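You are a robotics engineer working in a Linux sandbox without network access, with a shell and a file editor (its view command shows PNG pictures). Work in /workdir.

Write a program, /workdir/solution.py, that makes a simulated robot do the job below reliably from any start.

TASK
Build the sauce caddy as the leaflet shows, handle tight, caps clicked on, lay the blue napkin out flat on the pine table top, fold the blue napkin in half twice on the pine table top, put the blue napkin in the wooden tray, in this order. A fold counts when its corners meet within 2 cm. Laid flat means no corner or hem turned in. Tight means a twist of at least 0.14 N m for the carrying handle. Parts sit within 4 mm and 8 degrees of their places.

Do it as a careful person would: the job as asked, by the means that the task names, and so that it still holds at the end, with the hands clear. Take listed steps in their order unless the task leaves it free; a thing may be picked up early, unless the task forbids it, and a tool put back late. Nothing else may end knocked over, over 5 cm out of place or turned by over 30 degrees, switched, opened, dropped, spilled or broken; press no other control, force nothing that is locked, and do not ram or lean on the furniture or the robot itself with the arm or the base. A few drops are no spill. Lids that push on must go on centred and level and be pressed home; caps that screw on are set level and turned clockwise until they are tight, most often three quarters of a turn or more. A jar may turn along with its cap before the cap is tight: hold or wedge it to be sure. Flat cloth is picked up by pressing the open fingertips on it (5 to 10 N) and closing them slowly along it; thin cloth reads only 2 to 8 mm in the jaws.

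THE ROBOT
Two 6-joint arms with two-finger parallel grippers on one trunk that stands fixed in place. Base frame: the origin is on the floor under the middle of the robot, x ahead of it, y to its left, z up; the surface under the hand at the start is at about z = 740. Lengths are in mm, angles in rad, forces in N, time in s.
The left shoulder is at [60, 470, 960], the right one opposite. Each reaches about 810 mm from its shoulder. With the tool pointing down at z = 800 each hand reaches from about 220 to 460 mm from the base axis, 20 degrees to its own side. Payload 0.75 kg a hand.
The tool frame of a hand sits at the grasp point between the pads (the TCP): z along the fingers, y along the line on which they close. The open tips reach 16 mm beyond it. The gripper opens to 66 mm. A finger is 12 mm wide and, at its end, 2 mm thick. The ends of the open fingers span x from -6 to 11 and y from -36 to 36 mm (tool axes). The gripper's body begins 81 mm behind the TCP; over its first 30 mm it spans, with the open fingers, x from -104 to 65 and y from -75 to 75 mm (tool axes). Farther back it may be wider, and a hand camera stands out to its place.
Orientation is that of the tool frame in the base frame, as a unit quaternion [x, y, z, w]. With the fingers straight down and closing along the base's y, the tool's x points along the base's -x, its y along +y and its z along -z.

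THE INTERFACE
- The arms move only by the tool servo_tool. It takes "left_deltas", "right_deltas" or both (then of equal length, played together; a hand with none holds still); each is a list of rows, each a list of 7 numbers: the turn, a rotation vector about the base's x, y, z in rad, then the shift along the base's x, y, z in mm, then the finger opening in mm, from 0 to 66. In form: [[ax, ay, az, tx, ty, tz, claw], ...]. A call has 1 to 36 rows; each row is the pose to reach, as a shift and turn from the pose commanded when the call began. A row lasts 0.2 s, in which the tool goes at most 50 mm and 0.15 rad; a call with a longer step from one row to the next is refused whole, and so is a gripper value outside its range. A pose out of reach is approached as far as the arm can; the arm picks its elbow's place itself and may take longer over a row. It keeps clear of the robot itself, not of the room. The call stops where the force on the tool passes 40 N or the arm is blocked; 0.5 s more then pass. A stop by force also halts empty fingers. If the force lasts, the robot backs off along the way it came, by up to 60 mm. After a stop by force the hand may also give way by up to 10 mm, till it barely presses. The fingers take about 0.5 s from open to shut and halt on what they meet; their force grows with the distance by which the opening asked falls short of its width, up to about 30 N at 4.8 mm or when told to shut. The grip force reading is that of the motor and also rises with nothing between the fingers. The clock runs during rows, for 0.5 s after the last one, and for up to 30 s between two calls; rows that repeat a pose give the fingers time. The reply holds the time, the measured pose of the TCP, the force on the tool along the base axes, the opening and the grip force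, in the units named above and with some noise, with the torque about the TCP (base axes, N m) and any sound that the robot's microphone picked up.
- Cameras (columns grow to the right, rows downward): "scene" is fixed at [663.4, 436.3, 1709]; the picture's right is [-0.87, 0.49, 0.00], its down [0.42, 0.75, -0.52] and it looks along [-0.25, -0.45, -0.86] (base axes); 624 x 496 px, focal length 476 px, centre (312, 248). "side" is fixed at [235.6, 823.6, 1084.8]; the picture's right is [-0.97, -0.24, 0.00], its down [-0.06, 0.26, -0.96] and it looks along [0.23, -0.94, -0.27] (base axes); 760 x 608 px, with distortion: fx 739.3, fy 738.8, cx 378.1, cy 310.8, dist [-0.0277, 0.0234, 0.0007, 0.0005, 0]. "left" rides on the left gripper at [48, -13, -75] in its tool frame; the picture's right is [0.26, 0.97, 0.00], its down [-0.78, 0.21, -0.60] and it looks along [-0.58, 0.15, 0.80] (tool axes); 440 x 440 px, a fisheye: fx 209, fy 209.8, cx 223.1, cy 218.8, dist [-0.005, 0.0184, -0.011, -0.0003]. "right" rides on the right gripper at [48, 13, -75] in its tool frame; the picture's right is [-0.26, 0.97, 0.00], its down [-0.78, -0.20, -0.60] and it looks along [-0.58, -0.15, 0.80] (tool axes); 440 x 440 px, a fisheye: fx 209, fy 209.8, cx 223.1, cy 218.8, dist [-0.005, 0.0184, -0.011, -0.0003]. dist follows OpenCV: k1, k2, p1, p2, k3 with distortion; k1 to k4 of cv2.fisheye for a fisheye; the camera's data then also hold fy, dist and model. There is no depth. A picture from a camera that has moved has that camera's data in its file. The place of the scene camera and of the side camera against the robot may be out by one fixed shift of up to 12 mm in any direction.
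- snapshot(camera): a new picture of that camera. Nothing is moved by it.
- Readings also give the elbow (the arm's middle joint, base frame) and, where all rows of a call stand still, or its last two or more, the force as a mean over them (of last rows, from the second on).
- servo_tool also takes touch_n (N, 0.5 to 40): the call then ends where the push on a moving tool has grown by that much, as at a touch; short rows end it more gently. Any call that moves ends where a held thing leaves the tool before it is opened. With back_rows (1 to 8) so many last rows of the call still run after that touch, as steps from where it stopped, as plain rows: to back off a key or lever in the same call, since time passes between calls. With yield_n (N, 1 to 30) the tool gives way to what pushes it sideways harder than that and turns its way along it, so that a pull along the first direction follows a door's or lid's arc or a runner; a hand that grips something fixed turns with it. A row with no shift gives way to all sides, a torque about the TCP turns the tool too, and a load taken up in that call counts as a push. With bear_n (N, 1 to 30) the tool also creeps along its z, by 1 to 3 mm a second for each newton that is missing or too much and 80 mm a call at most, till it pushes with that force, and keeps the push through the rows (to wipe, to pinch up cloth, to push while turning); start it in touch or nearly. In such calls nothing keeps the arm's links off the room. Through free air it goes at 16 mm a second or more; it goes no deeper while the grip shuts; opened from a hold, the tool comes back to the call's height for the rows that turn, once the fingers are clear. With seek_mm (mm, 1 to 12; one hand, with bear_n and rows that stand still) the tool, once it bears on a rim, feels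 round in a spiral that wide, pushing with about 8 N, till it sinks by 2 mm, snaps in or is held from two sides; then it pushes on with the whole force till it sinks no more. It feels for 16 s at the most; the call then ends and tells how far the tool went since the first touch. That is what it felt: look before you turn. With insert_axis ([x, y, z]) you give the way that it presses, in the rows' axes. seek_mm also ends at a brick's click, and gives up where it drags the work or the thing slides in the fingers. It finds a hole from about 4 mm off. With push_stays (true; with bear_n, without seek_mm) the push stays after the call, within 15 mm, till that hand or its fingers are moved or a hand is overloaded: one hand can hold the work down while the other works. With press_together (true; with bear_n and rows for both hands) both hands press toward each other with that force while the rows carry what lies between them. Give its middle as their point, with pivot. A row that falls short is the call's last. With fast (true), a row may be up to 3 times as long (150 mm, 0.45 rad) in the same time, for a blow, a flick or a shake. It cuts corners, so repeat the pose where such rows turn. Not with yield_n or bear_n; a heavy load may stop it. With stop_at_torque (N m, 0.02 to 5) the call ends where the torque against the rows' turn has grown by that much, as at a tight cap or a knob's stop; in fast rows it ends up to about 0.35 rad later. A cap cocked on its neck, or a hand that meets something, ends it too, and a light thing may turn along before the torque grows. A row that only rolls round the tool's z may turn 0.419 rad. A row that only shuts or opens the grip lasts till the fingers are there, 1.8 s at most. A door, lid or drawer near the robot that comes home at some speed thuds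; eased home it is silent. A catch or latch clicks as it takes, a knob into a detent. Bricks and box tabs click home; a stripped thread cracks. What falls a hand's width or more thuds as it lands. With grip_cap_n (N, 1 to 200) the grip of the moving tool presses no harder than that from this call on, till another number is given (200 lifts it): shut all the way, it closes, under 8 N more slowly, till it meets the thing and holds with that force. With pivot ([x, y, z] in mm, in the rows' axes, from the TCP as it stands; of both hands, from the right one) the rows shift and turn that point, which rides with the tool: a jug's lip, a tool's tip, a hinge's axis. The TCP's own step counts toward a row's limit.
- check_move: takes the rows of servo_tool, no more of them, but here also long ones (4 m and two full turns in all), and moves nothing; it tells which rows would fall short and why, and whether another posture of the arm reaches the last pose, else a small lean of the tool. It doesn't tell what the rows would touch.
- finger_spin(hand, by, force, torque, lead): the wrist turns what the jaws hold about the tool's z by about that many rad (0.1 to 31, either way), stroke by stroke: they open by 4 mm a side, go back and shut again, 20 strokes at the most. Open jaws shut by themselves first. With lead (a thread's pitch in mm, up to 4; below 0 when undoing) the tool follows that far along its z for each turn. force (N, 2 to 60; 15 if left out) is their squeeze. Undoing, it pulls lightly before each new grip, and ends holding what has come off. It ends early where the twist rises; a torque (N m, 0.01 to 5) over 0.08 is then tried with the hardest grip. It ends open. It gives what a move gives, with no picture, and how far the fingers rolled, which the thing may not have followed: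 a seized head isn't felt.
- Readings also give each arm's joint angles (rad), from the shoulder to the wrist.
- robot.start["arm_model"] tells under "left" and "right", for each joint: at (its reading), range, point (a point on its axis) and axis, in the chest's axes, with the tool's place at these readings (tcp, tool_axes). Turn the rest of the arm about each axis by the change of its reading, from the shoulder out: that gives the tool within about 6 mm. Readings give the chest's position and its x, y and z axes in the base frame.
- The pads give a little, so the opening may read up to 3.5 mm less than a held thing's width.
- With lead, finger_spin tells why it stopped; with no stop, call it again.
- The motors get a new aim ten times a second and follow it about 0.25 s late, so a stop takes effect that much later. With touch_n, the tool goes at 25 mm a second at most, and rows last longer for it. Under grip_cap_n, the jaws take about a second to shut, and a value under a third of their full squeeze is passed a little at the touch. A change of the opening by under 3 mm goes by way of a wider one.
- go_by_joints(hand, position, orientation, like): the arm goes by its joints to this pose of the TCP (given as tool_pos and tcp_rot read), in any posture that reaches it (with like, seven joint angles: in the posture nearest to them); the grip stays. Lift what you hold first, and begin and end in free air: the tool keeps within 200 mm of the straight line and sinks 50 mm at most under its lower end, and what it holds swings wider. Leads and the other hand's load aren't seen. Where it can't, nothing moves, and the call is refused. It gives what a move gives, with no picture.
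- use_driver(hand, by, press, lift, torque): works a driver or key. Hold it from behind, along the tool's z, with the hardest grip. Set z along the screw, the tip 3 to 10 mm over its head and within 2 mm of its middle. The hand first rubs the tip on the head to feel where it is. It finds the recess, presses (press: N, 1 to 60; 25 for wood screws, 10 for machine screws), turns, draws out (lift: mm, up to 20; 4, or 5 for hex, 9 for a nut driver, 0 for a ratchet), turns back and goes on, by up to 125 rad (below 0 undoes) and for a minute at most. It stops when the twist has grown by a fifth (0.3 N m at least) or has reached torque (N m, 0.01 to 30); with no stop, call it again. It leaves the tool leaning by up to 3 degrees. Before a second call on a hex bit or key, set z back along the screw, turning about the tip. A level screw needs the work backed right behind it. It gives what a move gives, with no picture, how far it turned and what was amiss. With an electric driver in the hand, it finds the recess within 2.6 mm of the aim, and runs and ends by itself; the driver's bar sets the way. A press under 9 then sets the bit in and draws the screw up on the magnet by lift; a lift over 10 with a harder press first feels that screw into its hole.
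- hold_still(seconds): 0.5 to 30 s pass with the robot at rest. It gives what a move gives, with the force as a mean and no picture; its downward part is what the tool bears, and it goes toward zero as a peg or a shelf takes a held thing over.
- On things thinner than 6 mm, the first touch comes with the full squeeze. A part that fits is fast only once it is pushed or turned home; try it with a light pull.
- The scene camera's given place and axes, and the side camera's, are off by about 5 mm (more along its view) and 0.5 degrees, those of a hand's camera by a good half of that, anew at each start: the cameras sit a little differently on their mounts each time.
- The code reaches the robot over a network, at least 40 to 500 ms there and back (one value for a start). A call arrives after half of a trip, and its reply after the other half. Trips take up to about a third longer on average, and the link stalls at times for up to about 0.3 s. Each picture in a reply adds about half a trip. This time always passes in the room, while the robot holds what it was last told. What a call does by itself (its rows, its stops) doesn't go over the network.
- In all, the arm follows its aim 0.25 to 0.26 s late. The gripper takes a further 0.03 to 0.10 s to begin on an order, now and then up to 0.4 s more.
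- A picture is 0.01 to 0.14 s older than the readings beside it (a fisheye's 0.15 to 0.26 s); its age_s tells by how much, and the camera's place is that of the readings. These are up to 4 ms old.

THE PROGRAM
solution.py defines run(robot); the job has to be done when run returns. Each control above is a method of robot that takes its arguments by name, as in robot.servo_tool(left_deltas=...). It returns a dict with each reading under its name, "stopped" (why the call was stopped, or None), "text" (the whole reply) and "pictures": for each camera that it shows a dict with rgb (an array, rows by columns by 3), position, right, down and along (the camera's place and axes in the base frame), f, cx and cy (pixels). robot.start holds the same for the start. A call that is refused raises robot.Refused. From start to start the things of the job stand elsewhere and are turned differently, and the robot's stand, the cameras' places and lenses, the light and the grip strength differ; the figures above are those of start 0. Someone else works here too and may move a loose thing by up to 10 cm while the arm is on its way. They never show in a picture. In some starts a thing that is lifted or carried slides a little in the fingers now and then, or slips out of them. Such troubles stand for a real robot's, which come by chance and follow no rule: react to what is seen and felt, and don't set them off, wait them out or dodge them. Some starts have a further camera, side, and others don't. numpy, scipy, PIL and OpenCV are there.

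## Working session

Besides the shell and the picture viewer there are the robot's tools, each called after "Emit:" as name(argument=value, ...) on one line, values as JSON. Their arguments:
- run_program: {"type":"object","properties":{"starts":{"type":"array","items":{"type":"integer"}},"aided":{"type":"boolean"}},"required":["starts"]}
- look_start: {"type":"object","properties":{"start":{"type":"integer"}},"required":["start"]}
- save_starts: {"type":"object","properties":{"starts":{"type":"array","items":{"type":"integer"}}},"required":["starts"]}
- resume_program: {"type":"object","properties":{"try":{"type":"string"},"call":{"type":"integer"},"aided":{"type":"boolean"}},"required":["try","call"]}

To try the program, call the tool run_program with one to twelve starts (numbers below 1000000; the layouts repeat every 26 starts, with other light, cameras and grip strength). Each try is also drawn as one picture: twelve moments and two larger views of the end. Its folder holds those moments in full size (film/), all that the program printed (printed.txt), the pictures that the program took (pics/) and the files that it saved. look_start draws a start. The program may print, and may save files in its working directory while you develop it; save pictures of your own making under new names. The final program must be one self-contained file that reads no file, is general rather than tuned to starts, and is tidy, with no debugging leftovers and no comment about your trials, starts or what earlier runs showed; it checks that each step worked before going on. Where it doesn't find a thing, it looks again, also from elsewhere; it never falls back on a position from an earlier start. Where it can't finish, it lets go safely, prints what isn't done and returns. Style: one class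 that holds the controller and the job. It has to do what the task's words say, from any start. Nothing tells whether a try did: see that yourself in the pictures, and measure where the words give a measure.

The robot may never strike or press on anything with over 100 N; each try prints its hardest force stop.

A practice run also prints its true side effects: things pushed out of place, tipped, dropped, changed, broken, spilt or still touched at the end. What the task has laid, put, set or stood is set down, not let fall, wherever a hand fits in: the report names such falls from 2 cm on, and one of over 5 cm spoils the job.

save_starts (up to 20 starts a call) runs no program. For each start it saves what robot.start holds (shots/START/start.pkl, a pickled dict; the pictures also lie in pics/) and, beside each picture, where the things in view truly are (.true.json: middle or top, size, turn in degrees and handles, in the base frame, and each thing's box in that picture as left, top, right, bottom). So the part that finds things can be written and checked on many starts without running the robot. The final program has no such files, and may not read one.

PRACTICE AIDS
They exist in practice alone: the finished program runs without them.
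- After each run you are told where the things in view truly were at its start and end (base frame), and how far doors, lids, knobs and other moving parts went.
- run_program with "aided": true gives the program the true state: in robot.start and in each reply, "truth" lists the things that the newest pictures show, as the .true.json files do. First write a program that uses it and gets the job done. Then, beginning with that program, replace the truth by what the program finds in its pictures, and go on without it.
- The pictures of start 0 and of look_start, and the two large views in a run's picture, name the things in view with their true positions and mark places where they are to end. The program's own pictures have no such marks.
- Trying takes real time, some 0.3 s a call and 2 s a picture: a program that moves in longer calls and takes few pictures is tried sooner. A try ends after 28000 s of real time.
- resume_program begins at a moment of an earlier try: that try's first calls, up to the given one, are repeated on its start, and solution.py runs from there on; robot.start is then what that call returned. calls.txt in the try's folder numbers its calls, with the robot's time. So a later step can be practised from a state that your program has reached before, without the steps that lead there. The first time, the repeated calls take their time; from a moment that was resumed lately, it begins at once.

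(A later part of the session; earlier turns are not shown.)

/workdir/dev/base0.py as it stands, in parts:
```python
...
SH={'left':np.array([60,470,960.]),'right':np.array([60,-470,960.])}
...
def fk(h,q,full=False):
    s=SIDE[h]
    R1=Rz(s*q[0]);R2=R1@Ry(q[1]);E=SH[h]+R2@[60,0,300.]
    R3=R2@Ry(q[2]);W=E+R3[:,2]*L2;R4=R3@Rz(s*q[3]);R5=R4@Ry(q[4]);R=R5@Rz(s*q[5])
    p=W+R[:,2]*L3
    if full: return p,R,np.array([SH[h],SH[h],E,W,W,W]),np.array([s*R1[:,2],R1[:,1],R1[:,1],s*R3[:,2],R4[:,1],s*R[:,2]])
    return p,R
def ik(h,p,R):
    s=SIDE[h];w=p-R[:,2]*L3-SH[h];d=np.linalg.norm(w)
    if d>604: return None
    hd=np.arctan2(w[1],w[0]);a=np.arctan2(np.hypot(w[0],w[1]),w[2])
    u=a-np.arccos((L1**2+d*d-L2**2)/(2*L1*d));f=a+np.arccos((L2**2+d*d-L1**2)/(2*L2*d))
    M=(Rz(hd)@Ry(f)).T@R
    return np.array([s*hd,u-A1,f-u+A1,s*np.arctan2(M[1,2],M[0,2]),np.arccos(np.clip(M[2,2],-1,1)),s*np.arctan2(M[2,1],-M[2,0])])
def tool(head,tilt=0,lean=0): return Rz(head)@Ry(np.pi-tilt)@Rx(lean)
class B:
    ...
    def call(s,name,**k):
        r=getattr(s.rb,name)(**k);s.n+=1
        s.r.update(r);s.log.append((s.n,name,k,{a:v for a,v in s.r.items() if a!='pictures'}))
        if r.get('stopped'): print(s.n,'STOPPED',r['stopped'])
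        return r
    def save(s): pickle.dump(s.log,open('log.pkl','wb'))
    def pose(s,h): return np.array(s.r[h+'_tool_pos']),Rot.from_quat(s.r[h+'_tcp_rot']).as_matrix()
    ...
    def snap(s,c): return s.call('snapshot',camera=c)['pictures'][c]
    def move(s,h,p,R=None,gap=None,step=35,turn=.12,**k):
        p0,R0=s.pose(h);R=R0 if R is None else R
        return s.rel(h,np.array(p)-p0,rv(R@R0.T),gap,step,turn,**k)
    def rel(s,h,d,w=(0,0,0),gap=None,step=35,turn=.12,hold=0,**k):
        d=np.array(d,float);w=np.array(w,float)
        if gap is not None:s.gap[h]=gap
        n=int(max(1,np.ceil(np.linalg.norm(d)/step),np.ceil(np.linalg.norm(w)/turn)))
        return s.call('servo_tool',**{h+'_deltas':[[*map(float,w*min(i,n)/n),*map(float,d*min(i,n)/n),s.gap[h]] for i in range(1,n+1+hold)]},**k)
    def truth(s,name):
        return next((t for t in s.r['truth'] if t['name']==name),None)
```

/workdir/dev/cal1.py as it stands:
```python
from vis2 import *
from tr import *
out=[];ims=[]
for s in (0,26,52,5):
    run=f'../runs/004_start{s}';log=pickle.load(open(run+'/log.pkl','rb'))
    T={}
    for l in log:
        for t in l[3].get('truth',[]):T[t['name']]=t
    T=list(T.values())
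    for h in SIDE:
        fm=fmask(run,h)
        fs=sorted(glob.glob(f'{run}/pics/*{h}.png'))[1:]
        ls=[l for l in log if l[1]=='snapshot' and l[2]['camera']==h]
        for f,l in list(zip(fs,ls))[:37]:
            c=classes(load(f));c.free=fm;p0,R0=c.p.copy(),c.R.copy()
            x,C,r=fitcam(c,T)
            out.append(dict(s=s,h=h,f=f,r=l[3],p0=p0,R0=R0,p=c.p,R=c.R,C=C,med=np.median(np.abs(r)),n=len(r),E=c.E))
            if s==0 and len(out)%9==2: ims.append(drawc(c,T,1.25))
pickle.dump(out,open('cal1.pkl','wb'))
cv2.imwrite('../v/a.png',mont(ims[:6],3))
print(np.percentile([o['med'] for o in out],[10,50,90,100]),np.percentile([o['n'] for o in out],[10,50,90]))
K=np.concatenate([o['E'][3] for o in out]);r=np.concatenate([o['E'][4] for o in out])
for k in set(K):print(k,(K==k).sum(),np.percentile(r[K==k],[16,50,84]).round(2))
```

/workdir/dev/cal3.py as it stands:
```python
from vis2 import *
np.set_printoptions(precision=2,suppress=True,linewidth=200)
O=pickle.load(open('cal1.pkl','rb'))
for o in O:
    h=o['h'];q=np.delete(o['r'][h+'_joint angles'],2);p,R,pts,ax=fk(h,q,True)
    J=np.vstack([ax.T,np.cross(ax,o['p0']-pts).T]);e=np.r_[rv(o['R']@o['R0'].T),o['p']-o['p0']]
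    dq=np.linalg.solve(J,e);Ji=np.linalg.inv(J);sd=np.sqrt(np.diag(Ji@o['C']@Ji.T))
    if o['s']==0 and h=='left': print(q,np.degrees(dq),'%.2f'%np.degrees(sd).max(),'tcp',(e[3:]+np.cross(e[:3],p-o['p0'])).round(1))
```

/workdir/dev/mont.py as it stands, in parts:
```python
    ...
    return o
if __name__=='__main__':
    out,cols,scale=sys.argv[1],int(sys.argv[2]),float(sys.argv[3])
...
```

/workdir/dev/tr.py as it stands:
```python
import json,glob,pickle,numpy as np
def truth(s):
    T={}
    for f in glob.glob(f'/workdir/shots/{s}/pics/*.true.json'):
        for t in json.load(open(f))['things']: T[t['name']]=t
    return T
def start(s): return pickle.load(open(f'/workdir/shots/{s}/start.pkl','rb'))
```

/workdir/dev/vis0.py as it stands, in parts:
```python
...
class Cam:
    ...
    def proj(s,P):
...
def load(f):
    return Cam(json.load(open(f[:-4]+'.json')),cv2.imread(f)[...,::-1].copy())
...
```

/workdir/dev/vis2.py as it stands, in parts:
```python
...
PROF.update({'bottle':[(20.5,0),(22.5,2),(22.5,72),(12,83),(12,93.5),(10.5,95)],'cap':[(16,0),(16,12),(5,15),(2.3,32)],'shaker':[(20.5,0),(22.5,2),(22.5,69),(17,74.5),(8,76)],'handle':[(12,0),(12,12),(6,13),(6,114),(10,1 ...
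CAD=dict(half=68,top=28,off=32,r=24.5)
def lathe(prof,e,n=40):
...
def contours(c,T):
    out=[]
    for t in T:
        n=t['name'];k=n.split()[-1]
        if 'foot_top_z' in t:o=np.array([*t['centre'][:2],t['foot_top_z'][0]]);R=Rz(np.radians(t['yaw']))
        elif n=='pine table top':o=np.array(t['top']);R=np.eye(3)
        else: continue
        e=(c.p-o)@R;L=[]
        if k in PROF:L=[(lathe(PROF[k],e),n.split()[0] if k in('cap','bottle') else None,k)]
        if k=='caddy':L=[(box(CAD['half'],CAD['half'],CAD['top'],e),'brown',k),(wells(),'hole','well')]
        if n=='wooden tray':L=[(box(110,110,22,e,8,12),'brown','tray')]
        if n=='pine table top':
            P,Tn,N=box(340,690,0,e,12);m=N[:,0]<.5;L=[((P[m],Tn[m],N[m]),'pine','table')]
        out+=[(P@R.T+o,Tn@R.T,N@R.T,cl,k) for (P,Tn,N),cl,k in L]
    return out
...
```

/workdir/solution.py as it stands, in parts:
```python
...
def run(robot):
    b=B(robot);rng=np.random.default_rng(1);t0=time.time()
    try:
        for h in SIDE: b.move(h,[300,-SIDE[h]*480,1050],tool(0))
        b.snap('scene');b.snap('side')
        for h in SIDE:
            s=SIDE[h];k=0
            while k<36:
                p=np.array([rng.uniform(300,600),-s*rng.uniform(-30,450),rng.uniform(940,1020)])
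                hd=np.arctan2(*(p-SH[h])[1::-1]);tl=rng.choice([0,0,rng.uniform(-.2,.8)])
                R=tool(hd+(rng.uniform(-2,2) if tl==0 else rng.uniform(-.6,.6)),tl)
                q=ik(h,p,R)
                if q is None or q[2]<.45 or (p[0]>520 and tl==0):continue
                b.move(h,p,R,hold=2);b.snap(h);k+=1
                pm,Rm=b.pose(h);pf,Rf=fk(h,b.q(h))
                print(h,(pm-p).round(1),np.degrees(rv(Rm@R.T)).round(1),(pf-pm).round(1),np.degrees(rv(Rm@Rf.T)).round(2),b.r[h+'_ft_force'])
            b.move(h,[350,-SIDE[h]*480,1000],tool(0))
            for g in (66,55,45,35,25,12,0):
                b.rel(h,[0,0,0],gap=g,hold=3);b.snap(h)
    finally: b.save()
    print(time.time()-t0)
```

View /workdir/v/a.png

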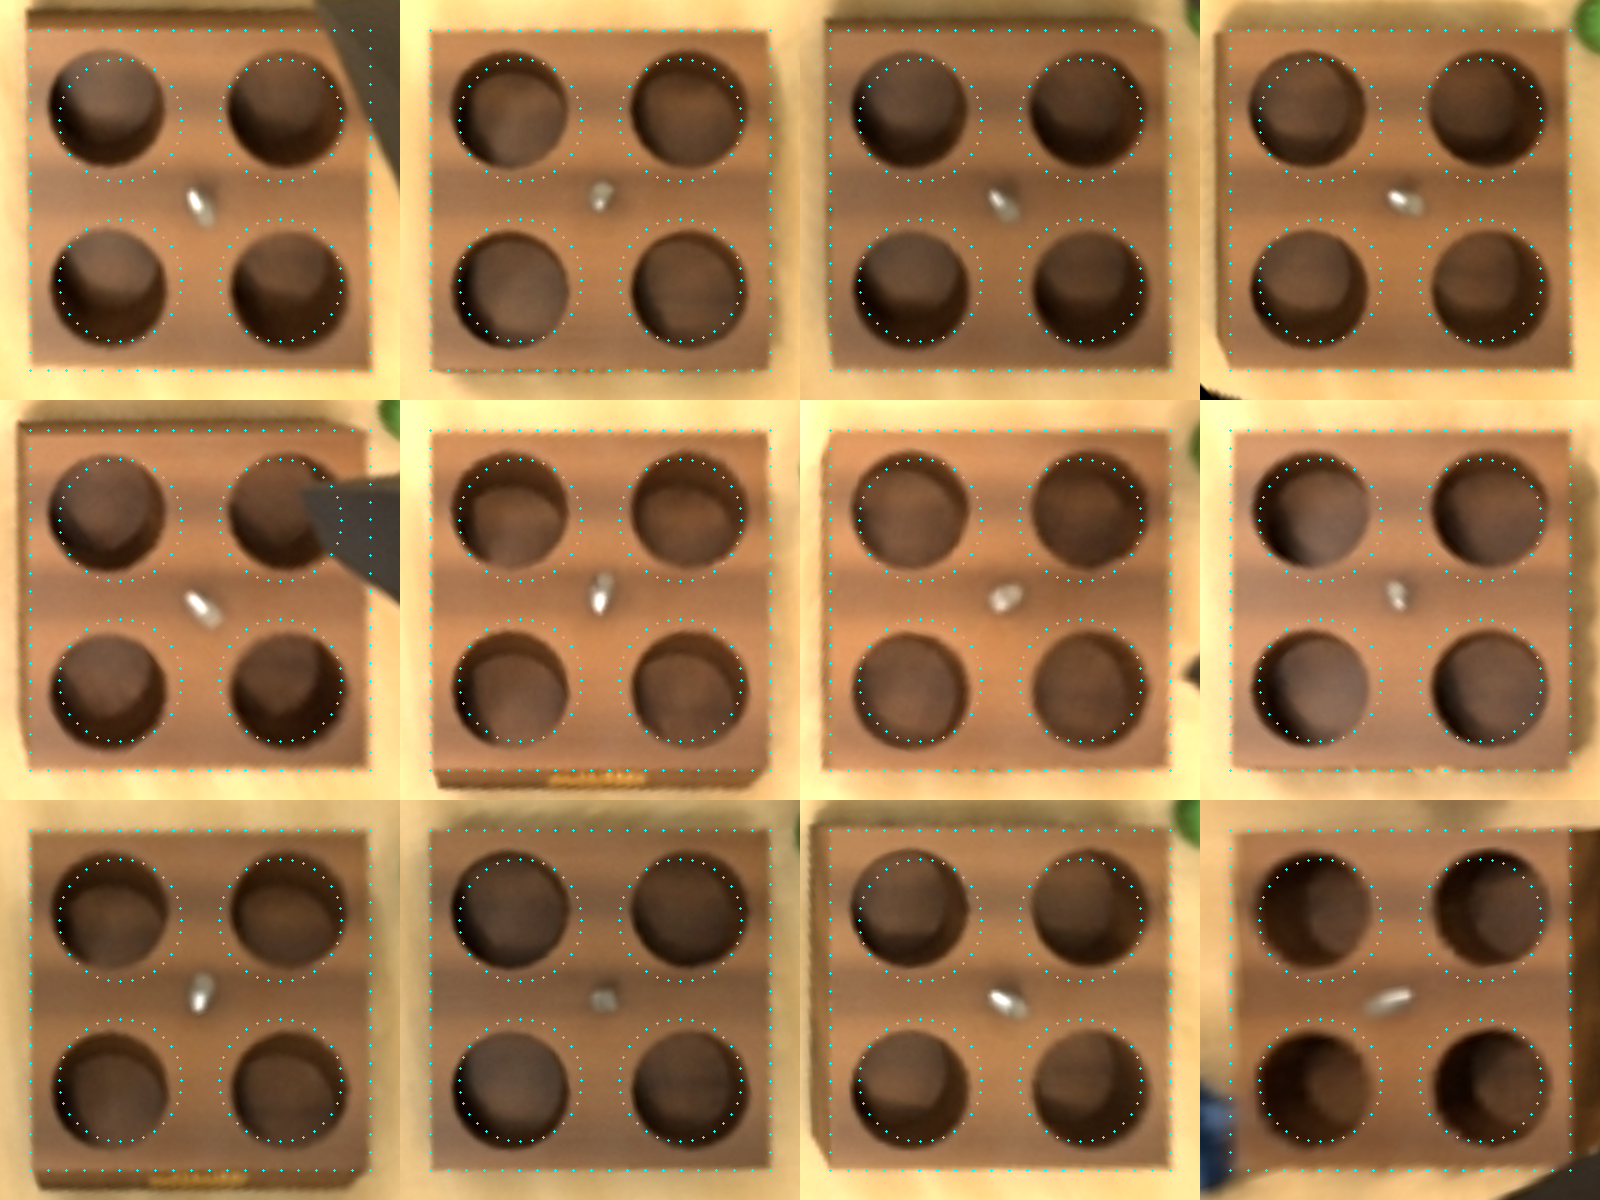

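```bash
cd /workdir/dev; sed -i "s/off=32,r=24.5/off=36,r=23.4/" vis2.py; python3 cal1.py
cat > cal4.py <<'E'
from vis2 import *
from scipy.optimize import least_squares
np.set_printoptions(precision=3,suppress=True,linewidth=200)
A=pickle.load(open('cal1.pkl','rb'))
KS=['tray','bottle','cap','caddy','well','table']
for s in (0,26,52,5):
  for h in SIDE:
    O=[o for o in A if o['s']==s and o['h']==h];c=load(O[0]['f']);f0,c0,k0=c.f.copy(),c.c.copy(),c.k.copy()
    g=np.zeros(11);X=np.zeros((len(O),6))
    def res(o,x,g):
        c.f=f0+g[:2];c.c=c0+g[2:4];c.k=k0+[g[4],0,0,0];c.R=ex(x[:3])@o['R'];c.p=o['p']+x[3:]
        P,U,N,K,_=o['E'];return ((c.proj(P)-U)*N).sum(1)-sum((K==k)*g[5+i] for i,k in enumerate(KS))
    for it in range(8):
        H=np.eye(11)*1e-3;b=np.zeros(11);st=[];rs=[]
        for o,x in zip(O,X):
            r=res(o,x,g);Jx=np.array([(res(o,x+d,g)-r)/1e-5 for d in np.eye(6)*1e-5]).T;Jg=np.array([(res(o,x,g+d)-r)/1e-5 for d in np.eye(11)*1e-5]).T
            w=(1/(1+(r/.4)**2))[:,None];Hi=np.linalg.inv(Jx.T@(Jx*w)+np.eye(6)*1e-3);B=Jx.T@(Jg*w);bx=(Jx*w).T@r
            H+=Jg.T@(Jg*w)-B.T@Hi@B;b+=(Jg*w).T@r-B.T@Hi@bx;st.append((Hi,B,bx));rs.append(r)
        dg=-np.linalg.solve(H,b);g+=dg
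        for i,(Hi,B,bx) in enumerate(st):X[i]-=Hi@(bx+B@dg)
        if it==0:m0=np.median(np.abs(np.concatenate(rs)))
    print(s,h,g,round(m0,3),np.median(np.abs(np.concatenate(rs))).round(3))
E
python3 cal4.py
```

```text
[0.14796659 0.24988044 0.34439893 0.50536622] [107.5 409.  646. ]
caddy 15225 [-0.16  0.11  0.45]
cap 19940 [-0.3   0.11  0.51]
tray 12596 [-0.14  0.19  0.71]
bottle 34013 [-0.21  0.23  0.67]
table 10044 [-0.6  -0.12  0.08]
well 19803 [-0.25  0.02  0.3 ]
0 left [-0.999 -1.61  -1.261  0.002  0.001  0.458  0.283  0.139  0.172  0.021 -1.32 ] 0.256 0.193
0 right [ 0.076 -0.302  0.013 -1.443 -0.001  0.475  0.163  0.049  0.131  0.101 -0.938] 0.234 0.184
26 left [-0.969 -1.628 -1.151  0.154  0.001  0.432  0.258  0.108  0.163 -0.02  -1.255] 0.255 0.194
26 right [-0.616 -1.008  0.044 -1.513 -0.     0.48   0.283  0.175  0.257  0.295 -1.181] 0.29 0.199
52 left [-1.017 -1.718 -1.291  0.33   0.001  0.459  0.273  0.119  0.195  0.012 -1.326] 0.249 0.19
52 right [-0.446 -0.875  0.236 -1.648 -0.     0.423  0.183  0.101  0.142  0.149 -1.111] 0.249 0.182
5 left [ 0.252  0.097 -0.59   2.149  0.001  0.474  0.267  0.167  0.103 -0.043 -0.694] 0.278 0.207
5 right [-0.238 -1.096 -2.012 -0.007  0.002  0.805  0.249  0.234  0.284  0.27  -0.688] 0.276 0.167
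```

```bash
cd /workdir/dev; sed -i "s/box(340,690,0,e,12)/box(350,700,0,e,12)/" vis2.py; python3 cal1.py; python3 cal4.py; python3 cal3.py
```

```text
[0.14143127 0.22347496 0.30811414 0.6504186 ] [119.  450.5 710. ]
caddy 15521 [-0.15  0.08  0.38]
bottle 34834 [-0.2   0.22  0.64]
well 19931 [-0.22  0.01  0.25]
tray 14161 [-0.05  0.29  0.66]
table 18243 [-0.18  0.    0.2 ]
cap 20526 [-0.31  0.12  0.53]
0 left [-0.677 -1.111 -0.399 -0.088  0.001  0.519  0.277  0.121  0.11   0.001  0.061] 0.22 0.171
0 right [-0.007 -0.592  0.868 -0.412 -0.001  0.431  0.163  0.057  0.144  0.1    0.151] 0.208 0.172
26 left [-0.638 -1.055 -0.438 -0.029  0.001  0.496  0.243  0.102  0.1   -0.039  0.116] 0.214 0.171
26 right [-0.116 -0.668  0.749 -0.224 -0.     0.539  0.295  0.187  0.275  0.295 -0.072] 0.261 0.186
52 left [-0.699 -1.139 -0.485 -0.05   0.001  0.516  0.258  0.117  0.119 -0.01   0.086] 0.211 0.166
52 right [-0.093 -0.618  0.67  -0.415 -0.     0.469  0.203  0.09   0.186  0.147  0.053] 0.217 0.172
5 left [-0.135 -0.158 -0.219  0.342 -0.     0.487  0.257  0.173  0.081 -0.043  0.121] 0.254 0.201
5 right [ 0.022 -0.329 -0.86  -0.002  0.001  0.745  0.252  0.236  0.29   0.278  0.087] 0.252 0.162
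[ 0.11  0.17  1.72  0.01  1.26 -0.31] [-1.62  0.37 -0.94  2.74  1.86  0.84] 0.24 tcp [-1.4  2.2  2.2]
[ 0.7   0.67  0.75  0.02  1.72 -1.47] [-1.66  1.16 -2.25  2.81  2.7   0.86] 0.31 tcp [1.8 5.8 1.1]
[ 0.84  0.71  0.82 -0.01  1.62 -0.88] [-1.7   0.36 -0.86  2.74  1.92  0.77] 0.27 tcp [2.2 7.2 1. ]
[ 0.08  0.12  1.58 -0.    1.45 -0.89] [-1.78  1.1  -1.83  2.89  2.28  0.66] 0.21 tcp [0.8 2.1 2. ]
[ 0.14 -0.19  2.01 -0.03  1.33  0.52] [-1.58  0.1  -0.59  2.45  1.64  0.97] 0.20 tcp [-3.1  0.2  2.3]
[ 0.62 -0.11  1.88  0.02  1.39 -0.97] [-2.05  0.2  -0.32  2.7   1.38  0.48] 0.17 tcp [-1.2  3.5  0.8]
[ 0.28  0.39  1.39  0.    1.37 -1.23] [-1.76  1.26 -2.25  3.    2.72  0.62] 0.18 tcp [1.7 3.6 1.4]
[ 0.33 -0.25  2.   -0.01  1.39 -0.91] [-2.34  0.58 -0.79  2.91  1.49  0.12] 0.19 tcp [-0.7  1.8  1.1]
[ 0.67 -0.15  1.96 -0.    1.35 -0.87] [-2.13  0.14 -0.27  2.71  1.33  0.4 ] 0.17 tcp [-1.3  3.7  0.6]
[ 0.57 -0.37  2.32 -0.01  0.43 -0.  ] [-2.16  0.01  0.13  4.78  0.86 -1.3 ] 0.28 tcp [ 1.3  7.3 -3.1]
[ 0.3  -0.05  2.02  0.02  1.18 -1.36] [-1.95  0.61 -1.    2.9   1.82  0.46] 0.14 tcp [-0.3  1.6  1.7]
[ 0.77  0.52  1.06  0.01  1.58 -1.99] [-1.66  1.09 -2.02  2.78  2.76  0.78] 0.24 tcp [2.  4.7 1.2]
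[ 0.76  0.33  1.51 -0.02  1.33 -0.47] [-1.81 -0.06 -0.26  2.68  1.62  0.65] 0.15 tcp [0.  6.6 1.8]
[ 0.41  0.51  1.1  -0.04  1.55  1.26] [-0.99  0.18 -0.66  2.11  1.8   1.45] 0.24 tcp [-3.1  2.7  1.7]
[ 0.59  0.28  1.56  0.01  1.34 -1.03] [-1.8   0.27 -0.71  2.73  1.76  0.67] 0.16 tcp [0.1 4.7 1.9]
[ 0.97  0.84  0.58  0.02  1.72 -1.49] [-1.79  1.38 -2.94  2.88  3.33  0.77] 0.69 tcp [4.3 7.2 1.9]
[ 0.73  0.23  1.53 -0.05  1.17  0.13] [-1.52 -0.31  0.43  2.5   0.95  0.88] 0.19 tcp [-1.3  7.  -1.1]
[ 0.88  0.39  1.32 -0.01  1.41  0.32] [-1.57 -0.46  0.5   2.39  1.17  0.88] 0.24 tcp [-0.5  7.9  1. ]
[ 0.35  0.36  1.38 -0.38  0.97  0.76] [-1.52  1.11 -2.82  3.64  4.    0.97] 2.20 tcp [-0.5  8.1 -0.8]
[ 0.52  0.62  1.01  0.02  1.53 -1.15] [-1.75  1.   -2.    2.91  2.59  0.79] 0.20 tcp [1.6 5.7 1.6]
[ 0.75  0.04  1.73 -0.02  1.31  0.04] [-1.92 -0.02 -0.41  2.68  1.53  0.55] 0.22 tcp [-0.1  5.3  1.7]
[ 0.17 -0.25  2.13 -0.06  1.17  0.48] [-1.68  0.03 -0.41  2.6   1.48  0.79] 0.22 tcp [-3.4  0.8  1.1]
[ 0.54 -0.21  2.15 -0.1   1.02  0.51] [-1.65 -0.07 -0.14  2.34  1.34  1.  ] 0.19 tcp [-2.8  4.3 -0.3]
[ 0.1   0.02  1.8  -0.    1.33  0.09] [-1.31  0.13 -0.6   2.47  1.55  1.18] 0.18 tcp [-2.5  0.   2.2]
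[ 0.75  0.35  1.25 -0.01  1.55  1.03] [-1.17 -0.28  0.14  2.04  1.43  1.26] 0.26 tcp [-2.8  5.5  1.5]
[ 0.5   0.07  1.81  0.02  1.1  -0.01] [-1.7   0.18 -0.49  2.71  1.65  0.73] 0.22 tcp [-1.1  4.4  0.7]
[ 0.82  0.02  1.7   0.01  1.43 -0.23] [-1.81 -0.15  0.08  2.43  1.26  0.72] 0.18 tcp [-1.1  5.6  0.5]
[ 0.27 -0.16  2.12 -0.1   1.07  0.69] [-1.44  0.01 -0.41  2.43  1.57  1.12] 0.17 tcp [-3.6  1.6  0.9]
[ 0.18 -0.38  2.33  0.26  0.63 -0.43] [-2.27  0.34 -0.39  4.26  1.65 -0.72] 0.21 tcp [-0.1  3.5 -0.2]
[ 0.97  0.3   1.44 -0.04  1.21  0.15] [-1.51 -0.6   0.95  2.38  0.79  0.93] 0.18 tcp [-0.1  8.8 -1.3]
[ 0.3   0.54  1.02 -0.03  1.5   0.36] [-1.21  0.03 -0.35  2.37  1.38  1.22] 0.36 tcp [-2.7  3.7  1. ]
[ 0.87  0.77  0.83 -0.05  1.08  0.11] [-1.59 -0.84  1.82  2.99  0.04  0.64] 0.51 tcp [ 2.6 10.2 -3.5]
[ 0.22 -0.33  2.3  -0.13  0.87  0.4 ] [-1.87  0.07 -0.4   2.91  1.4   0.47] 0.25 tcp [-3.   3.1 -0.4]
[ 0.92  0.74  0.83  0.01  1.59 -1.24] [-1.78  0.52 -1.1   2.84  2.2   0.68] 0.35 tcp [3.2 7.4 1. ]
[ 0.63  0.51  1.02 -0.02  1.66  0.69] [-1.18 -0.21  0.06  2.11  1.35  1.2 ] 0.28 tcp [-2.5  5.3  1.6]
[ 0.09  0.56  1.12  0.01  1.54 -0.16] [-1.46  1.07 -2.17  2.69  2.65  0.99] 0.35 tcp [-0.3  3.2  2.3]
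[-0.03 -0.19  1.97  0.    1.36 -0.04] [-1.53 -0.03 -0.43  2.61  1.31  0.83] 0.26 tcp [-2.6 -1.1  2.3]
```

```bash
cd /workdir/dev; cat > cal5.py <<'E'
from vis2 import *
import sys
np.set_printoptions(precision=2,suppress=True,linewidth=200)
O=pickle.load(open('cal1.pkl','rb'))
keys=sorted({(o['s'],o['h']) for o in O},key=lambda k:k[::-1])
def torques(h,q):
    p,R,pts,ax=fk(h,q,True);E,W=pts[2],pts[3]
    ms=[(1,.8,SH[h]+(E-SH[h])*.65),(2,.75,E+(W-E)*.6),(5,.9,W+R[:,2]*85)]
    return np.array([sum(np.cross(c-pts[j],[0,0,-9.81e-3*m])@ax[j] for k,m,c in ms if k>=j) for j in range(6)])
for o in O:
    h=o['h'];q=np.delete(o['r'][h+'_joint angles'],2);p,R,pts,ax=fk(h,q,True);o['q']=q
    o['J']=np.vstack([ax.T,np.cross(ax,o['p0']-pts).T]);o['e']=np.r_[rv(o['R']@o['R0'].T),o['p']-o['p0']];o['Rt']=R;o['pt']=p
    o['tau']=torques(h,q)
    F=np.array(o['r'][h+'_ft_force']);M=np.array(o['r'][h+'_moment']);o['fr']=ax@M+np.cross(ax,p-pts)@F/1000
def fit(feat,ng,nl,sg,sl,show=True):
    n=ng+nl*len(keys);x=np.zeros(n);sig=np.r_[sg,np.tile(sl,len(keys))]
    for o in O:
        G,L=feat(o);A=np.zeros((6,n));A[:,:ng]=G;k=ng+nl*keys.index((o['s'],o['h']));A[:,k:k+nl]=L;o['A']=A
        o['W']=np.linalg.inv(o['C']*2+np.diag([.001]*3+[.3]*3)**2);o['w']=1
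    for it in range(10):
        H=np.diag(sig**-2.)+sum(o['w']*o['A'].T@o['W']@o['A'] for o in O);x=np.linalg.solve(H,sum(o['w']*o['A'].T@o['W']@o['e'] for o in O))
        for o in O:o['res']=r=o['e']-o['A']@x;o['chi']=r@o['W']@r;o['w']=1/(1+o['chi']/15)
    print('chi',np.percentile([o['chi'] for o in O],[25,50,75,90]))
    for h in SIDE:print(h,np.median(np.abs([o['res'] for o in O if o['h']==h]),0)*1.48*[57.3,57.3,57.3,1,1,1])
    if show:
        print('global',x[:ng])
        for i,k in enumerate(keys):print(k,x[ng+nl*i:ng+nl*(i+1)])
D=np.pi/180
def mount(o):
    M=np.zeros((6,6));M[:3,:3]=o['Rt']*D;M[3:,3:]=o['Rt'];return M
def basem(o):
    M=np.eye(6);M[:3,:3]*=D;M[3:,:3]=np.cross(np.eye(3),o['p0']-SH[o['h']]).T*D;return M
if __name__=='__main__':
  fit(lambda o:(np.zeros((6,1)),np.c_[o['J']*D,mount(o)]),1,12,[1],[3]*6+[.3]*3+[3]*3,False)
  fit(lambda o:(o['J']*D*o['tau'],np.c_[o['J']*D,mount(o)]),6,12,[10]*6,[3]*6+[.3]*3+[3]*3)
  fit(lambda o:(np.c_[o['J']*D*o['tau'],o['J']*D*o['fr']],np.c_[o['J']*D,mount(o)]),12,12,[10]*12,[3]*6+[.3]*3+[3]*3)
  fit(lambda o:(o['J']*D*o['tau'],np.c_[o['J']*D,mount(o),basem(o)]),6,18,[10]*6,[3]*6+[.3]*3+[3]*3+[1]*3+[5]*3)
  fit(lambda o:(o['J']*D*o['tau'],np.c_[o['J']*D,mount(o),o['J']*D*(o['q']-[.5,.2,1.5,0,1.3,0])]),6,18,[10]*6,[3]*6+[.3]*3+[3]*3+[2]*6)
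E
python3 cal5.py
```

```text
chi [ 8.5  14.93 28.2  53.81]
left [0.14 0.18 0.08 1.32 1.3  0.95]
right [0.22 0.32 0.13 1.96 1.73 1.36]
chi [ 8.2  14.84 27.39 51.01]
left [0.14 0.18 0.08 1.17 1.31 0.82]
right [0.21 0.34 0.13 2.12 1.81 1.22]
global [ 0.   -0.02  0.06  0.38 -0.26  0.  ]
(0, 'left') [-1.36  0.7  -1.21  2.44  1.95  1.17  0.17 -0.39 -0.02  2.22  1.59 -0.44]
(5, 'left') [ 2.73  0.47  0.21 -5.7  -2.23  0.8  -0.08 -0.36 -0.01 -1.01  0.4  -6.45]
(26, 'left') [-1.24  0.72 -1.16  2.59  1.79  1.01 -0.02 -0.2  -0.05  2.79 -0.4  -3.25]
(52, 'left') [-1.27  0.71 -1.19  2.5   2.05  1.57  0.33 -0.4  -0.    1.1   0.33 -7.69]
(0, 'right') [ 0.13  1.01 -1.23 -1.29  0.92  0.02 -0.18  0.08 -0.04 -0.96  1.05 -4.4 ]
(5, 'right') [-1.06  0.78 -1.23  2.15  2.41  3.72  0.08 -0.22  0.05 -4.73 -0.04  8.19]
(26, 'right') [ 0.33  0.92 -0.89 -1.34  0.81  0.26  0.16 -0.1  -0.02 -1.6   3.63 -3.15]
(52, 'right') [  0.31   1.01  -1.06  -1.19   0.81   0.21   0.09   0.11  -0.02   5.18   2.72 -11.89]
chi [ 8.14 14.43 27.23 51.25]
left [0.13 0.18 0.08 1.19 1.35 0.83]
right [0.21 0.34 0.12 2.09 1.84 1.25]
global [ 0.   -0.02  0.06  0.35 -0.27  0.   -0.03 -0.01 -0.    0.03  0.01  0.45]
(0, 'left') [-1.36  0.71 -1.21  2.44  1.94  1.17  0.18 -0.39 -0.02  2.22  1.59 -0.5 ]
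(5, 'left') [ 2.72  0.47  0.2  -5.69 -2.24  0.8  -0.08 -0.36 -0.01 -1.01  0.38 -6.49]
(26, 'left') [-1.24  0.72 -1.17  2.59  1.79  1.01 -0.01 -0.2  -0.05  2.81 -0.41 -3.29]
(52, 'left') [-1.27  0.71 -1.19  2.5   2.05  1.57  0.33 -0.4  -0.    1.08  0.32 -7.74]
(0, 'right') [ 0.12  1.01 -1.23 -1.28  0.91  0.02 -0.18  0.08 -0.04 -0.97  1.07 -4.4 ]
(5, 'right') [-1.06  0.78 -1.24  2.15  2.41  3.71  0.08 -0.22  0.05 -4.75 -0.02  8.23]
(26, 'right') [ 0.34  0.92 -0.89 -1.34  0.8   0.25  0.17 -0.09 -0.02 -1.62  3.64 -3.15]
(52, 'right') [  0.31   1.01  -1.07  -1.19   0.82   0.21   0.09   0.11  -0.02   5.18   2.71 -11.85]
chi [ 2.52  4.83  8.41 15.68]
left [0.06 0.14 0.07 0.74 0.55 0.61]
right [0.17 0.25 0.13 1.71 1.4  1.21]
global [ 0.    0.01 -0.02  0.11 -0.13  0.  ]
(0, 'left') [-0.75  0.16  0.06  2.58  1.6   1.62  0.06 -0.4  -0.04  2.09  1.33 -1.14 -0.02 -0.25  0.08  5.16  2.52  0.18]
(5, 'left') [ 1.59  0.28 -0.51 -5.59 -1.65 -0.12  0.1  -0.27  0.   -1.14  1.66 -2.12  0.28 -0.04 -0.18 -7.94 -4.49  0.44]
(26, 'left') [-0.76  0.23  0.09  2.65  1.5   1.43 -0.11 -0.28 -0.01  2.89 -0.53 -3.32 -0.1  -0.26  0.08  4.87  1.04  0.87]
(52, 'left') [-0.77  0.06  0.04  2.63  1.69  1.92  0.24 -0.42 -0.02  1.04  0.02 -8.14  0.07 -0.11  0.09  4.73  1.75  0.64]
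(0, 'right') [ 0.29  0.15  0.21 -1.07  0.59  0.11 -0.22  0.01  0.   -0.78  0.49 -3.32 -0.17 -0.28  0.03  4.27  0.72  1.12]
(5, 'right') [-0.71 -0.28  0.02  2.3   2.5   3.94  0.05 -0.29  0.03 -4.55 -0.5   8.28 -0.07 -0.11 -0.08  6.14  0.15 -1.48]
(26, 'right') [ 0.34  0.1   0.28 -1.13  0.58  0.27  0.05 -0.15 -0.03 -1.37  2.67 -2.03 -0.25 -0.33  0.04  2.25  1.55  0.08]
(52, 'right') [  0.32   0.15   0.22  -1.08   0.58   0.22   0.02   0.02  -0.01   5.56   2.06 -10.73  -0.14  -0.17   0.04   3.34   2.01   0.98]
chi [ 6.77 11.95 22.8  40.58]
left [0.14 0.16 0.09 1.12 1.19 0.83]
right [0.2  0.32 0.15 1.93 1.69 1.18]
global [ 0.    0.04  0.02  0.37 -0.16  0.  ]
(0, 'left') [-1.34  0.36 -0.78  2.43  1.67  1.2   0.19 -0.38 -0.02  2.18  1.75 -1.58 -0.09 -0.66 -0.3   0.67 -0.12  0.03]
(5, 'left') [ 2.65 -0.47  0.33 -5.61 -1.87  0.67 -0.15 -0.15 -0.   -1.87  0.21 -2.93  0.02  0.61  0.3   0.01  0.06 -0.03]
(26, 'left') [-1.21  0.49 -0.96  2.58  1.68  1.06 -0.   -0.24 -0.05  2.88 -0.22 -4.22 -0.22 -0.54 -0.09  0.53  0.02  0.02]
(52, 'left') [-1.26  0.42 -0.81  2.49  1.79  1.59  0.34 -0.4  -0.01  1.14  0.43 -8.96 -0.08 -0.64 -0.22  0.61 -0.02  0.01]
(0, 'right') [ 0.19  0.72 -1.05 -1.3   0.84  0.02 -0.18  0.06 -0.01 -0.93  0.96 -5.03 -0.29 -0.17  0.18  0.18  0.23  0.02]
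(5, 'right') [-1.02  0.46 -1.01  2.13  2.36  3.71  0.04 -0.25  0.06 -4.75 -0.19  7.77 -0.41 -0.59 -0.14  0.08  0.02  0.02]
(26, 'right') [ 0.4   0.48 -0.65 -1.35  0.75  0.3   0.17 -0.08 -0.03 -1.73  3.52 -3.13 -0.25 -0.    0.2   0.21  0.14  0.03]
(52, 'right') [  0.37   0.71  -0.97  -1.19   0.84   0.23   0.1    0.09  -0.01   5.2    2.71 -12.02  -0.33  -0.05   0.29   0.18   0.2    0.03]
```

```bash
cd /workdir/dev; cat > cal6.py <<'E'
from cal5 import *
def frames(o):
    h,q=o['h'],o['q'];s=SIDE[h];R1=Rz(s*q[0]);R2=R1@Ry(q[1]);E=SH[h]+R2@[60,0,300.];R3=R2@Ry(q[2]);W=E+R3[:,2]*L2;R4=R3@Rz(s*q[3]);R5=R4@Ry(q[4])
    return [(SH[h],R1),(SH[h],R2),(E,R3),(W,R4),(W,R5)]
def tl(o,ks): return np.hstack([np.vstack([np.zeros((3,3)),frames(o)[k][1]]) for k in ks])
def rl(o,ks): return np.hstack([np.vstack([R*D,np.cross(R.T,o['p0']-p).T*D]) for p,R in [frames(o)[k] for k in ks]])
Z=np.zeros((6,1));S=[3]*6+[.3]*3+[3]*3
print('base xy');fit(lambda o:(Z,np.c_[o['J']*D,mount(o),basem(o)[:,3:]]),1,15,[1],S+[5]*3)
print('links');fit(lambda o:(Z,np.c_[o['J']*D,mount(o),tl(o,[0,1,2])]),1,21,[1],S+[5]*9,False)
print('all');fit(lambda o:(o['J']*D*o['tau'],np.c_[o['J']*D,mount(o),basem(o)[:,3:],tl(o,[0,1,2,4]),rl(o,[0,2,4])]),6,36,[1]*6,S+[5]*3+[2]*12+[.4]*9,False)
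print('gain');fit(lambda o:(o['J']*D*o['tau'],np.c_[o['J']*D,mount(o),basem(o)[:,3:],o['J']*D*(o['q']-[.5,.2,1.5,0,1.3,0])]),6,21,[1]*6,S+[5]*3+[1]*6,False)
print('fr');fit(lambda o:(np.c_[o['J']*D*o['tau'],o['J']*D*o['fr']],np.c_[o['J']*D,mount(o),basem(o)[:,3:]]),12,15,[1]*12,S+[5]*3)
for o in O:
    if o['s']==0 and o['h']=='left':print(o['q'],o['res']*[57.3,57.3,57.3,1,1,1],round(o['chi']))
E
python3 cal6.py
```

```text
base xy
chi [ 3.54  6.46 11.41 19.5 ]
left [0.08 0.19 0.08 1.05 0.59 0.57]
right [0.19 0.34 0.12 1.99 1.5  1.15]
global [0.]
(0, 'left') [-0.81  0.18 -0.07  2.49  1.55  1.65  0.07 -0.42 -0.04  2.26  1.28 -0.65  5.01  2.47  1.64]
(5, 'left') [ 1.84  0.71 -0.71 -5.81 -1.72 -0.02  0.09 -0.28  0.   -1.04  1.56 -1.34 -8.57 -4.26  2.27]
(26, 'left') [-0.84  0.15  0.01  2.62  1.44  1.44 -0.09 -0.29 -0.01  3.06 -0.55 -2.75  4.85  0.95  2.26]
(52, 'left') [-0.83  0.23 -0.1   2.54  1.64  1.97  0.25 -0.43 -0.02  1.15 -0.03 -7.59  4.44  1.86  2.05]
(0, 'right') [ 0.32  0.42 -0.08 -1.27  0.57  0.15 -0.16 -0.   -0.01 -0.57  0.92 -2.76  3.81  0.71  3.09]
(5, 'right') [-0.75 -0.12 -0.1   2.22  2.44  3.98  0.07 -0.29  0.03 -4.49 -0.4   9.08  6.06 -0.15  0.15]
(26, 'right') [ 0.36  0.48 -0.06 -1.37  0.55  0.3   0.13 -0.16 -0.04 -1.14  3.23 -1.59  1.73  1.44  2.45]
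(52, 'right') [  0.37   0.43   0.01  -1.22   0.53   0.25   0.06   0.01  -0.01   5.71   2.35 -10.18   3.     1.88   2.8 ]
links
chi [ 6.59 11.77 21.5  36.71]
left [0.1  0.15 0.08 1.12 1.35 0.58]
right [0.23 0.29 0.13 1.71 1.61 1.18]
all
chi [ 2.9   4.96  8.35 16.19]
left [0.07 0.17 0.07 0.9  0.41 0.63]
right [0.18 0.29 0.13 1.59 1.47 1.12]
gain
chi [ 2.99  5.59  9.25 17.66]
left [0.08 0.17 0.07 0.95 0.58 0.68]
right [0.18 0.3  0.13 1.94 1.51 1.16]
fr
chi [ 3.15  5.8  10.02 18.2 ]
left [0.08 0.17 0.08 0.88 0.56 0.65]
right [0.18 0.31 0.13 1.96 1.43 1.17]
global [ 0.    0.03 -0.02 -0.07 -0.17  0.   -0.01 -0.01  0.01  0.01 -0.01  0.07]
(0, 'left') [-0.82 -0.21  0.1   2.5   1.63  1.64  0.06 -0.39 -0.03  2.06  1.25 -1.56  5.59  2.18 -0.3 ]
(5, 'left') [ 1.83  0.33 -0.52 -5.79 -1.64 -0.03  0.07 -0.25  0.   -1.24  1.48 -2.33 -7.87 -4.57  0.38]
(26, 'left') [-0.85 -0.24  0.17  2.63  1.54  1.43 -0.1  -0.26 -0.01  2.88 -0.59 -3.72  5.43  0.63  0.23]
(52, 'left') [-0.83 -0.16  0.08  2.56  1.72  1.96  0.23 -0.4  -0.02  0.95 -0.05 -8.57  5.02  1.57  0.07]
(0, 'right') [ 0.32  0.05  0.12 -1.27  0.61  0.14 -0.16  0.02 -0.01 -0.76  0.88 -3.51  4.27  1.02  1.63]
(5, 'right') [-0.77 -0.48  0.07  2.22  2.51  3.96  0.07 -0.27  0.03 -4.64 -0.37  8.14  6.5   0.21 -1.6 ]
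(26, 'right') [ 0.37  0.11  0.15 -1.37  0.58  0.3   0.14 -0.13 -0.04 -1.35  3.23 -2.27  2.19  1.7   1.1 ]
(52, 'right') [  0.38   0.06   0.21  -1.22   0.56   0.26   0.06   0.04  -0.01   5.53   2.31 -10.89   3.44   2.16   1.42]
[ 0.11  0.17  1.72  0.01  1.26 -0.31] [-0.05  0.04  0.04  0.03  0.37  0.37] 2
[ 0.7   0.67  0.75  0.02  1.72 -1.47] [-0.   -0.13 -0.04 -0.72  0.16 -0.2 ] 2
[ 0.84  0.71  0.82 -0.01  1.62 -0.88] [ 0.03 -0.1  -0.04 -0.32 -0.03 -0.13] 1
[ 0.08  0.12  1.58 -0.    1.45 -0.89] [-0.05  0.15 -0.01  1.47  0.57  0.18] 4
[ 0.14 -0.19  2.01 -0.03  1.33  0.52] [-0.1  -0.    0.05 -0.17  1.01  0.47] 3
[ 0.62 -0.11  1.88  0.02  1.39 -0.97] [ 0.03 -0.22  0.06 -1.32 -0.42 -1.36] 8
[ 0.28  0.39  1.39  0.    1.37 -1.23] [-0.06  0.18 -0.03  1.42  0.16 -0.13] 5
[ 0.33 -0.25  2.   -0.01  1.39 -0.91] [-0.07 -0.03  0.03  0.12  0.24 -0.91] 4
[ 0.67 -0.15  1.96 -0.    1.35 -0.87] [ 0.   -0.19  0.07 -1.12 -0.54 -1.41] 8
[ 0.57 -0.37  2.32 -0.01  0.43 -0.  ] [-0.04 -0.02  0.06 -0.36 -0.95 -0.12] 7
[ 0.3  -0.05  2.02  0.02  1.18 -1.36] [-0.03 -0.14  0.05 -0.9  -0.35 -0.44] 3
[ 0.77  0.52  1.06  0.01  1.58 -1.99] [ 0.   -0.07 -0.07 -0.36  0.16 -0.24] 2
[ 0.76  0.33  1.51 -0.02  1.33 -0.47] [ 0.01 -0.02  0.02 -0.41  0.07 -0.01] 1
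[ 0.41  0.51  1.1  -0.04  1.55  1.26] [-0.03 -0.16 -0.05 -0.93  0.17  0.47] 3
[ 0.59  0.28  1.56  0.01  1.34 -1.03] [-0.02 -0.21  0.01 -0.97 -0.09 -0.2 ] 3
[ 0.97  0.84  0.58  0.02  1.72 -1.49] [ 0.04 -0.01 -0.03  0.38  0.46  0.83] 4
[ 0.73  0.23  1.53 -0.05  1.17  0.13] [ 0.07 -0.18 -0.1  -1.   -0.16 -1.1 ] 9
[ 0.88  0.39  1.32 -0.01  1.41  0.32] [ 0.   -0.07 -0.07 -0.22  0.53 -0.32] 2
[ 0.35  0.36  1.38 -0.38  0.97  0.76] [-0.45  1.32  1.19  3.29 -0.11  5.42] 6
[ 0.52  0.62  1.01  0.02  1.53 -1.15] [-0.03  0.03  0.04  0.21  0.38  0.07] 2
[ 0.75  0.04  1.73 -0.02  1.31  0.04] [-0.08 -0.01  0.02  1.09 -0.72  0.43] 12
[ 0.17 -0.25  2.13 -0.06  1.17  0.48] [-0.14  0.01  0.01 -0.32  0.83  0.26] 2
[ 0.54 -0.21  2.15 -0.1   1.02  0.51] [ 0.13 -0.03  0.1   0.07 -0.35 -0.42] 4
[ 0.1   0.02  1.8  -0.    1.33  0.09] [ 0.04 -0.12 -0.02 -0.5  -0.64  0.22] 2
[ 0.75  0.35  1.25 -0.01  1.55  1.03] [ 0.05 -0.17 -0.09 -1.    0.28 -0.23] 3
[ 0.5   0.07  1.81  0.02  1.1  -0.01] [ 0.08  0.11  0.01  0.42 -0.64 -0.03] 2
[ 0.82  0.02  1.7   0.01  1.43 -0.23] [ 0.12 -0.18  0.02 -0.65 -0.64 -1.45] 9
[ 0.27 -0.16  2.12 -0.1   1.07  0.69] [-0.07  0.04  0.04 -0.16  0.17  0.37] 2
[ 0.18 -0.38  2.33  0.26  0.63 -0.43] [-0.16  0.17  0.11 -0.06 -0.16  0.52] 12
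[ 0.97  0.3   1.44 -0.04  1.21  0.15] [ 0.1  -0.23 -0.09 -1.17  0.25 -1.38] 7
[ 0.3   0.54  1.02 -0.03  1.5   0.36] [ 0.02 -0.21 -0.07 -0.88 -0.07  0.33] 3
[ 0.87  0.77  0.83 -0.05  1.08  0.11] [-0.15 -0.11 -0.19 -0.04  0.98 -0.91] 4
[ 0.22 -0.33  2.3  -0.13  0.87  0.4 ] [-0.09  0.11  0.04  0.09  0.49  0.63] 2
[ 0.92  0.74  0.83  0.01  1.59 -1.24] [ 0.01 -0.02 -0.05 -0.05  0.51 -0.3 ] 2
[ 0.63  0.51  1.02 -0.02  1.66  0.69] [ 0.06 -0.2  -0.09 -1.07 -0.04 -0.26] 4
[ 0.09  0.56  1.12  0.01  1.54 -0.16] [-0.1   0.25 -0.05  1.51  0.79  0.57] 6
[-0.03 -0.19  1.97  0.    1.36 -0.04] [-0.02 -0.31 -0.11 -1.32  0.12  0.02] 5
```

```bash
cd /workdir; cat > dev/base1.py <<'E'
from base0 import *
CAL={'left':(np.radians([-.82,.18,-.05,2.55,1.55,1.65]),np.array([4.8,1.8,1.9])),'right':(np.radians([.35,.44,-.05,-1.3,.55,.25]),np.array([3,1.3,2.7]))}
class B1(B):
    def true(s,h):
        p,R=s.pose(h);q=s.q(h);p0,R0=fk(h,q);p1,R1=fk(h,q+CAL[h][0]);return p+p1-p0+CAL[h][1],R1@R0.T@R
    def toread(s,h,p,R): return fk(h,ik(h,np.array(p)-CAL[h][1],R)-CAL[h][0])
    def go(s,h,p,R=None,fix=0,**k):
        R=s.true(h)[1] if R is None else R
        for i in range(fix+1): r=s.move(h,*s.toread(h,p,R),**k)
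        return r
    def say(s,*a): print(s.n,*a,file=open('log.txt','a'))
    def st(s,h,tag=''): s.say(tag,h,s.true(h)[0].round(1),'F',s.r[h+'_ft_force'],'gap',s.r[h+'_finger_gap'],s.r[h+'_gripper_force'],s.r['stopped'],[l for l in s.r['text'].split('\n') if not l.startswith(('left_','right_','chest','t:','left joints','right joints'))])
    def nap(s): s.say({k:v for k,v in (s.truth('blue napkin') or {}).items() if k in('own_corners','lies_open','centre')})
def head(h,p): return np.arctan2(p[1]-SH[h][1],p[0]-SH[h][0])
E
cat > solution.py <<'E'
import sys; sys.path.insert(0,'/workdir/dev')
from base1 import *
def run(robot):
    b=B1(robot);t0=time.time()
    try:
        h='right'
        b.go('left',[330,330,1000],tool(-1.2,.5))
        p=np.array([472,-192,756.]);R=tool(head(h,p))
        b.go(h,p+[0,0,110],R,gap=40,fix=1);b.snap(h)
        b.go(h,p+[0,0,30],R,fix=1);b.snap(h);b.st(h)
        b.rel(h,[0,0,-40],step=5,touch_n=6);b.st(h,'touch');b.snap(h)
        b.call('servo_tool',right_deltas=[[0,0,0,0,0,0,g] for g in (32,24,16,8,0,0,0)]);b.gap[h]=0;b.st(h,'shut');b.snap(h)
        b.rel(h,[0,0,150]);b.st(h);b.snap('side');b.nap()
        b.go(h,[400,-120,1180],tool(.8,.5),hold=5);b.st(h);b.snap('side');b.snap('scene');b.snap('left');b.snap('right');b.nap()
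        b.say(time.time()-t0,b.r['t'])
        b.go(h,[480,-20,1100],tool(.8,.5));b.st(h)
        b.go(h,[420,-150,930],tool(.8,.3));b.st(h);b.snap('side');b.nap()
        b.go(h,[290,-260,790],tool(.8,0));b.st(h);b.snap('side');b.nap()
        b.rel(h,[0,0,0],gap=40,hold=3)
        b.rel(h,[0,0,200]);b.snap('side');b.snap('scene');b.snap(h);b.nap()
        b.say(time.time()-t0,b.r['t'])
    finally: b.save()
E
```

```text
(no output)
```

Emit:
run_program(starts=[0], aided=true)

```text
start 0: the program ran to its end; ended at 34 s after 28 calls; force stops 0; side effects: none; picture: runs/005_start0/film.png
truly, at the start (base frame, mm): sauce caddy middle [406.0, 265.0, 760.0], turned -23.0 degrees; red squeeze bottle middle [547.0, 212.0, 787.0], turned -126.0 degrees; yellow squeeze bottle middle [523.0, 109.0, 787.0], turned 123.0 degrees; green squeeze bottle middle [616.0, 304.0, 787.0], turned 75.0 degrees; salt shaker middle [754.0, -396.0, 778.0], turned 108.0 degrees; carrying handle middle [587.0, -167.0, 811.0], turned 38.0 degrees; red nozzle cap middle [348.0, -31.0, 756.0], turned 163.0 degrees; yellow nozzle cap middle [612.0, -5.0, 756.0], turned -83.0 degrees; green nozzle cap middle [533.0, 290.0, 756.0], turned 134.0 degrees; blue napkin middle [478.0, -108.0, 759.0], its own corners [[446.0, -89.0, 741.0], [471.0, -203.0, 743.0], [496.0, -9.0, 759.0], [458.0, -22.0, 740.0]], 22% lying open; pine table top top [590.0, -100.0, 740.0], turned 90.0 degrees; tray top [413.0, -430.0, 745.0], turned -114.0 degrees; wooden tray middle [413.0, -430.0, 751.0], turned -114.0 degrees
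truly, at the end (base frame, mm): sauce caddy middle [406.0, 265.0, 760.0], turned -23.0 degrees; red squeeze bottle middle [547.0, 212.0, 787.0], turned -126.0 degrees; yellow squeeze bottle middle [523.0, 109.0, 787.0], turned 123.0 degrees; green squeeze bottle middle [616.0, 304.0, 787.0], turned 75.0 degrees; salt shaker middle [754.0, -396.0, 778.0], turned 108.0 degrees; carrying handle middle [587.0, -167.0, 811.0], turned 38.0 degrees; red nozzle cap middle [348.0, -31.0, 756.0], turned 163.0 degrees; yellow nozzle cap middle [612.0, -5.0, 756.0], turned -83.0 degrees; green nozzle cap middle [533.0, 290.0, 756.0], turned 134.0 degrees; blue napkin middle [478.0, -109.0, 759.0], its own corners [[446.0, -89.0, 742.0], [467.0, -198.0, 748.0], [496.0, -9.0, 755.0], [458.0, -22.0, 740.0]], 23% lying open; pine table top top [590.0, -100.0, 740.0], turned 90.0 degrees; tray top [413.0, -430.0, 745.0], turned -114.0 degrees; wooden tray middle [413.0, -430.0, 751.0], turned -114.0 degrees
8 STOPPED stopped in row 8 (right hand): the force on the tool changed by as much as was asked; the commanded pose now lies on the row's line, as far along as the tool got
```

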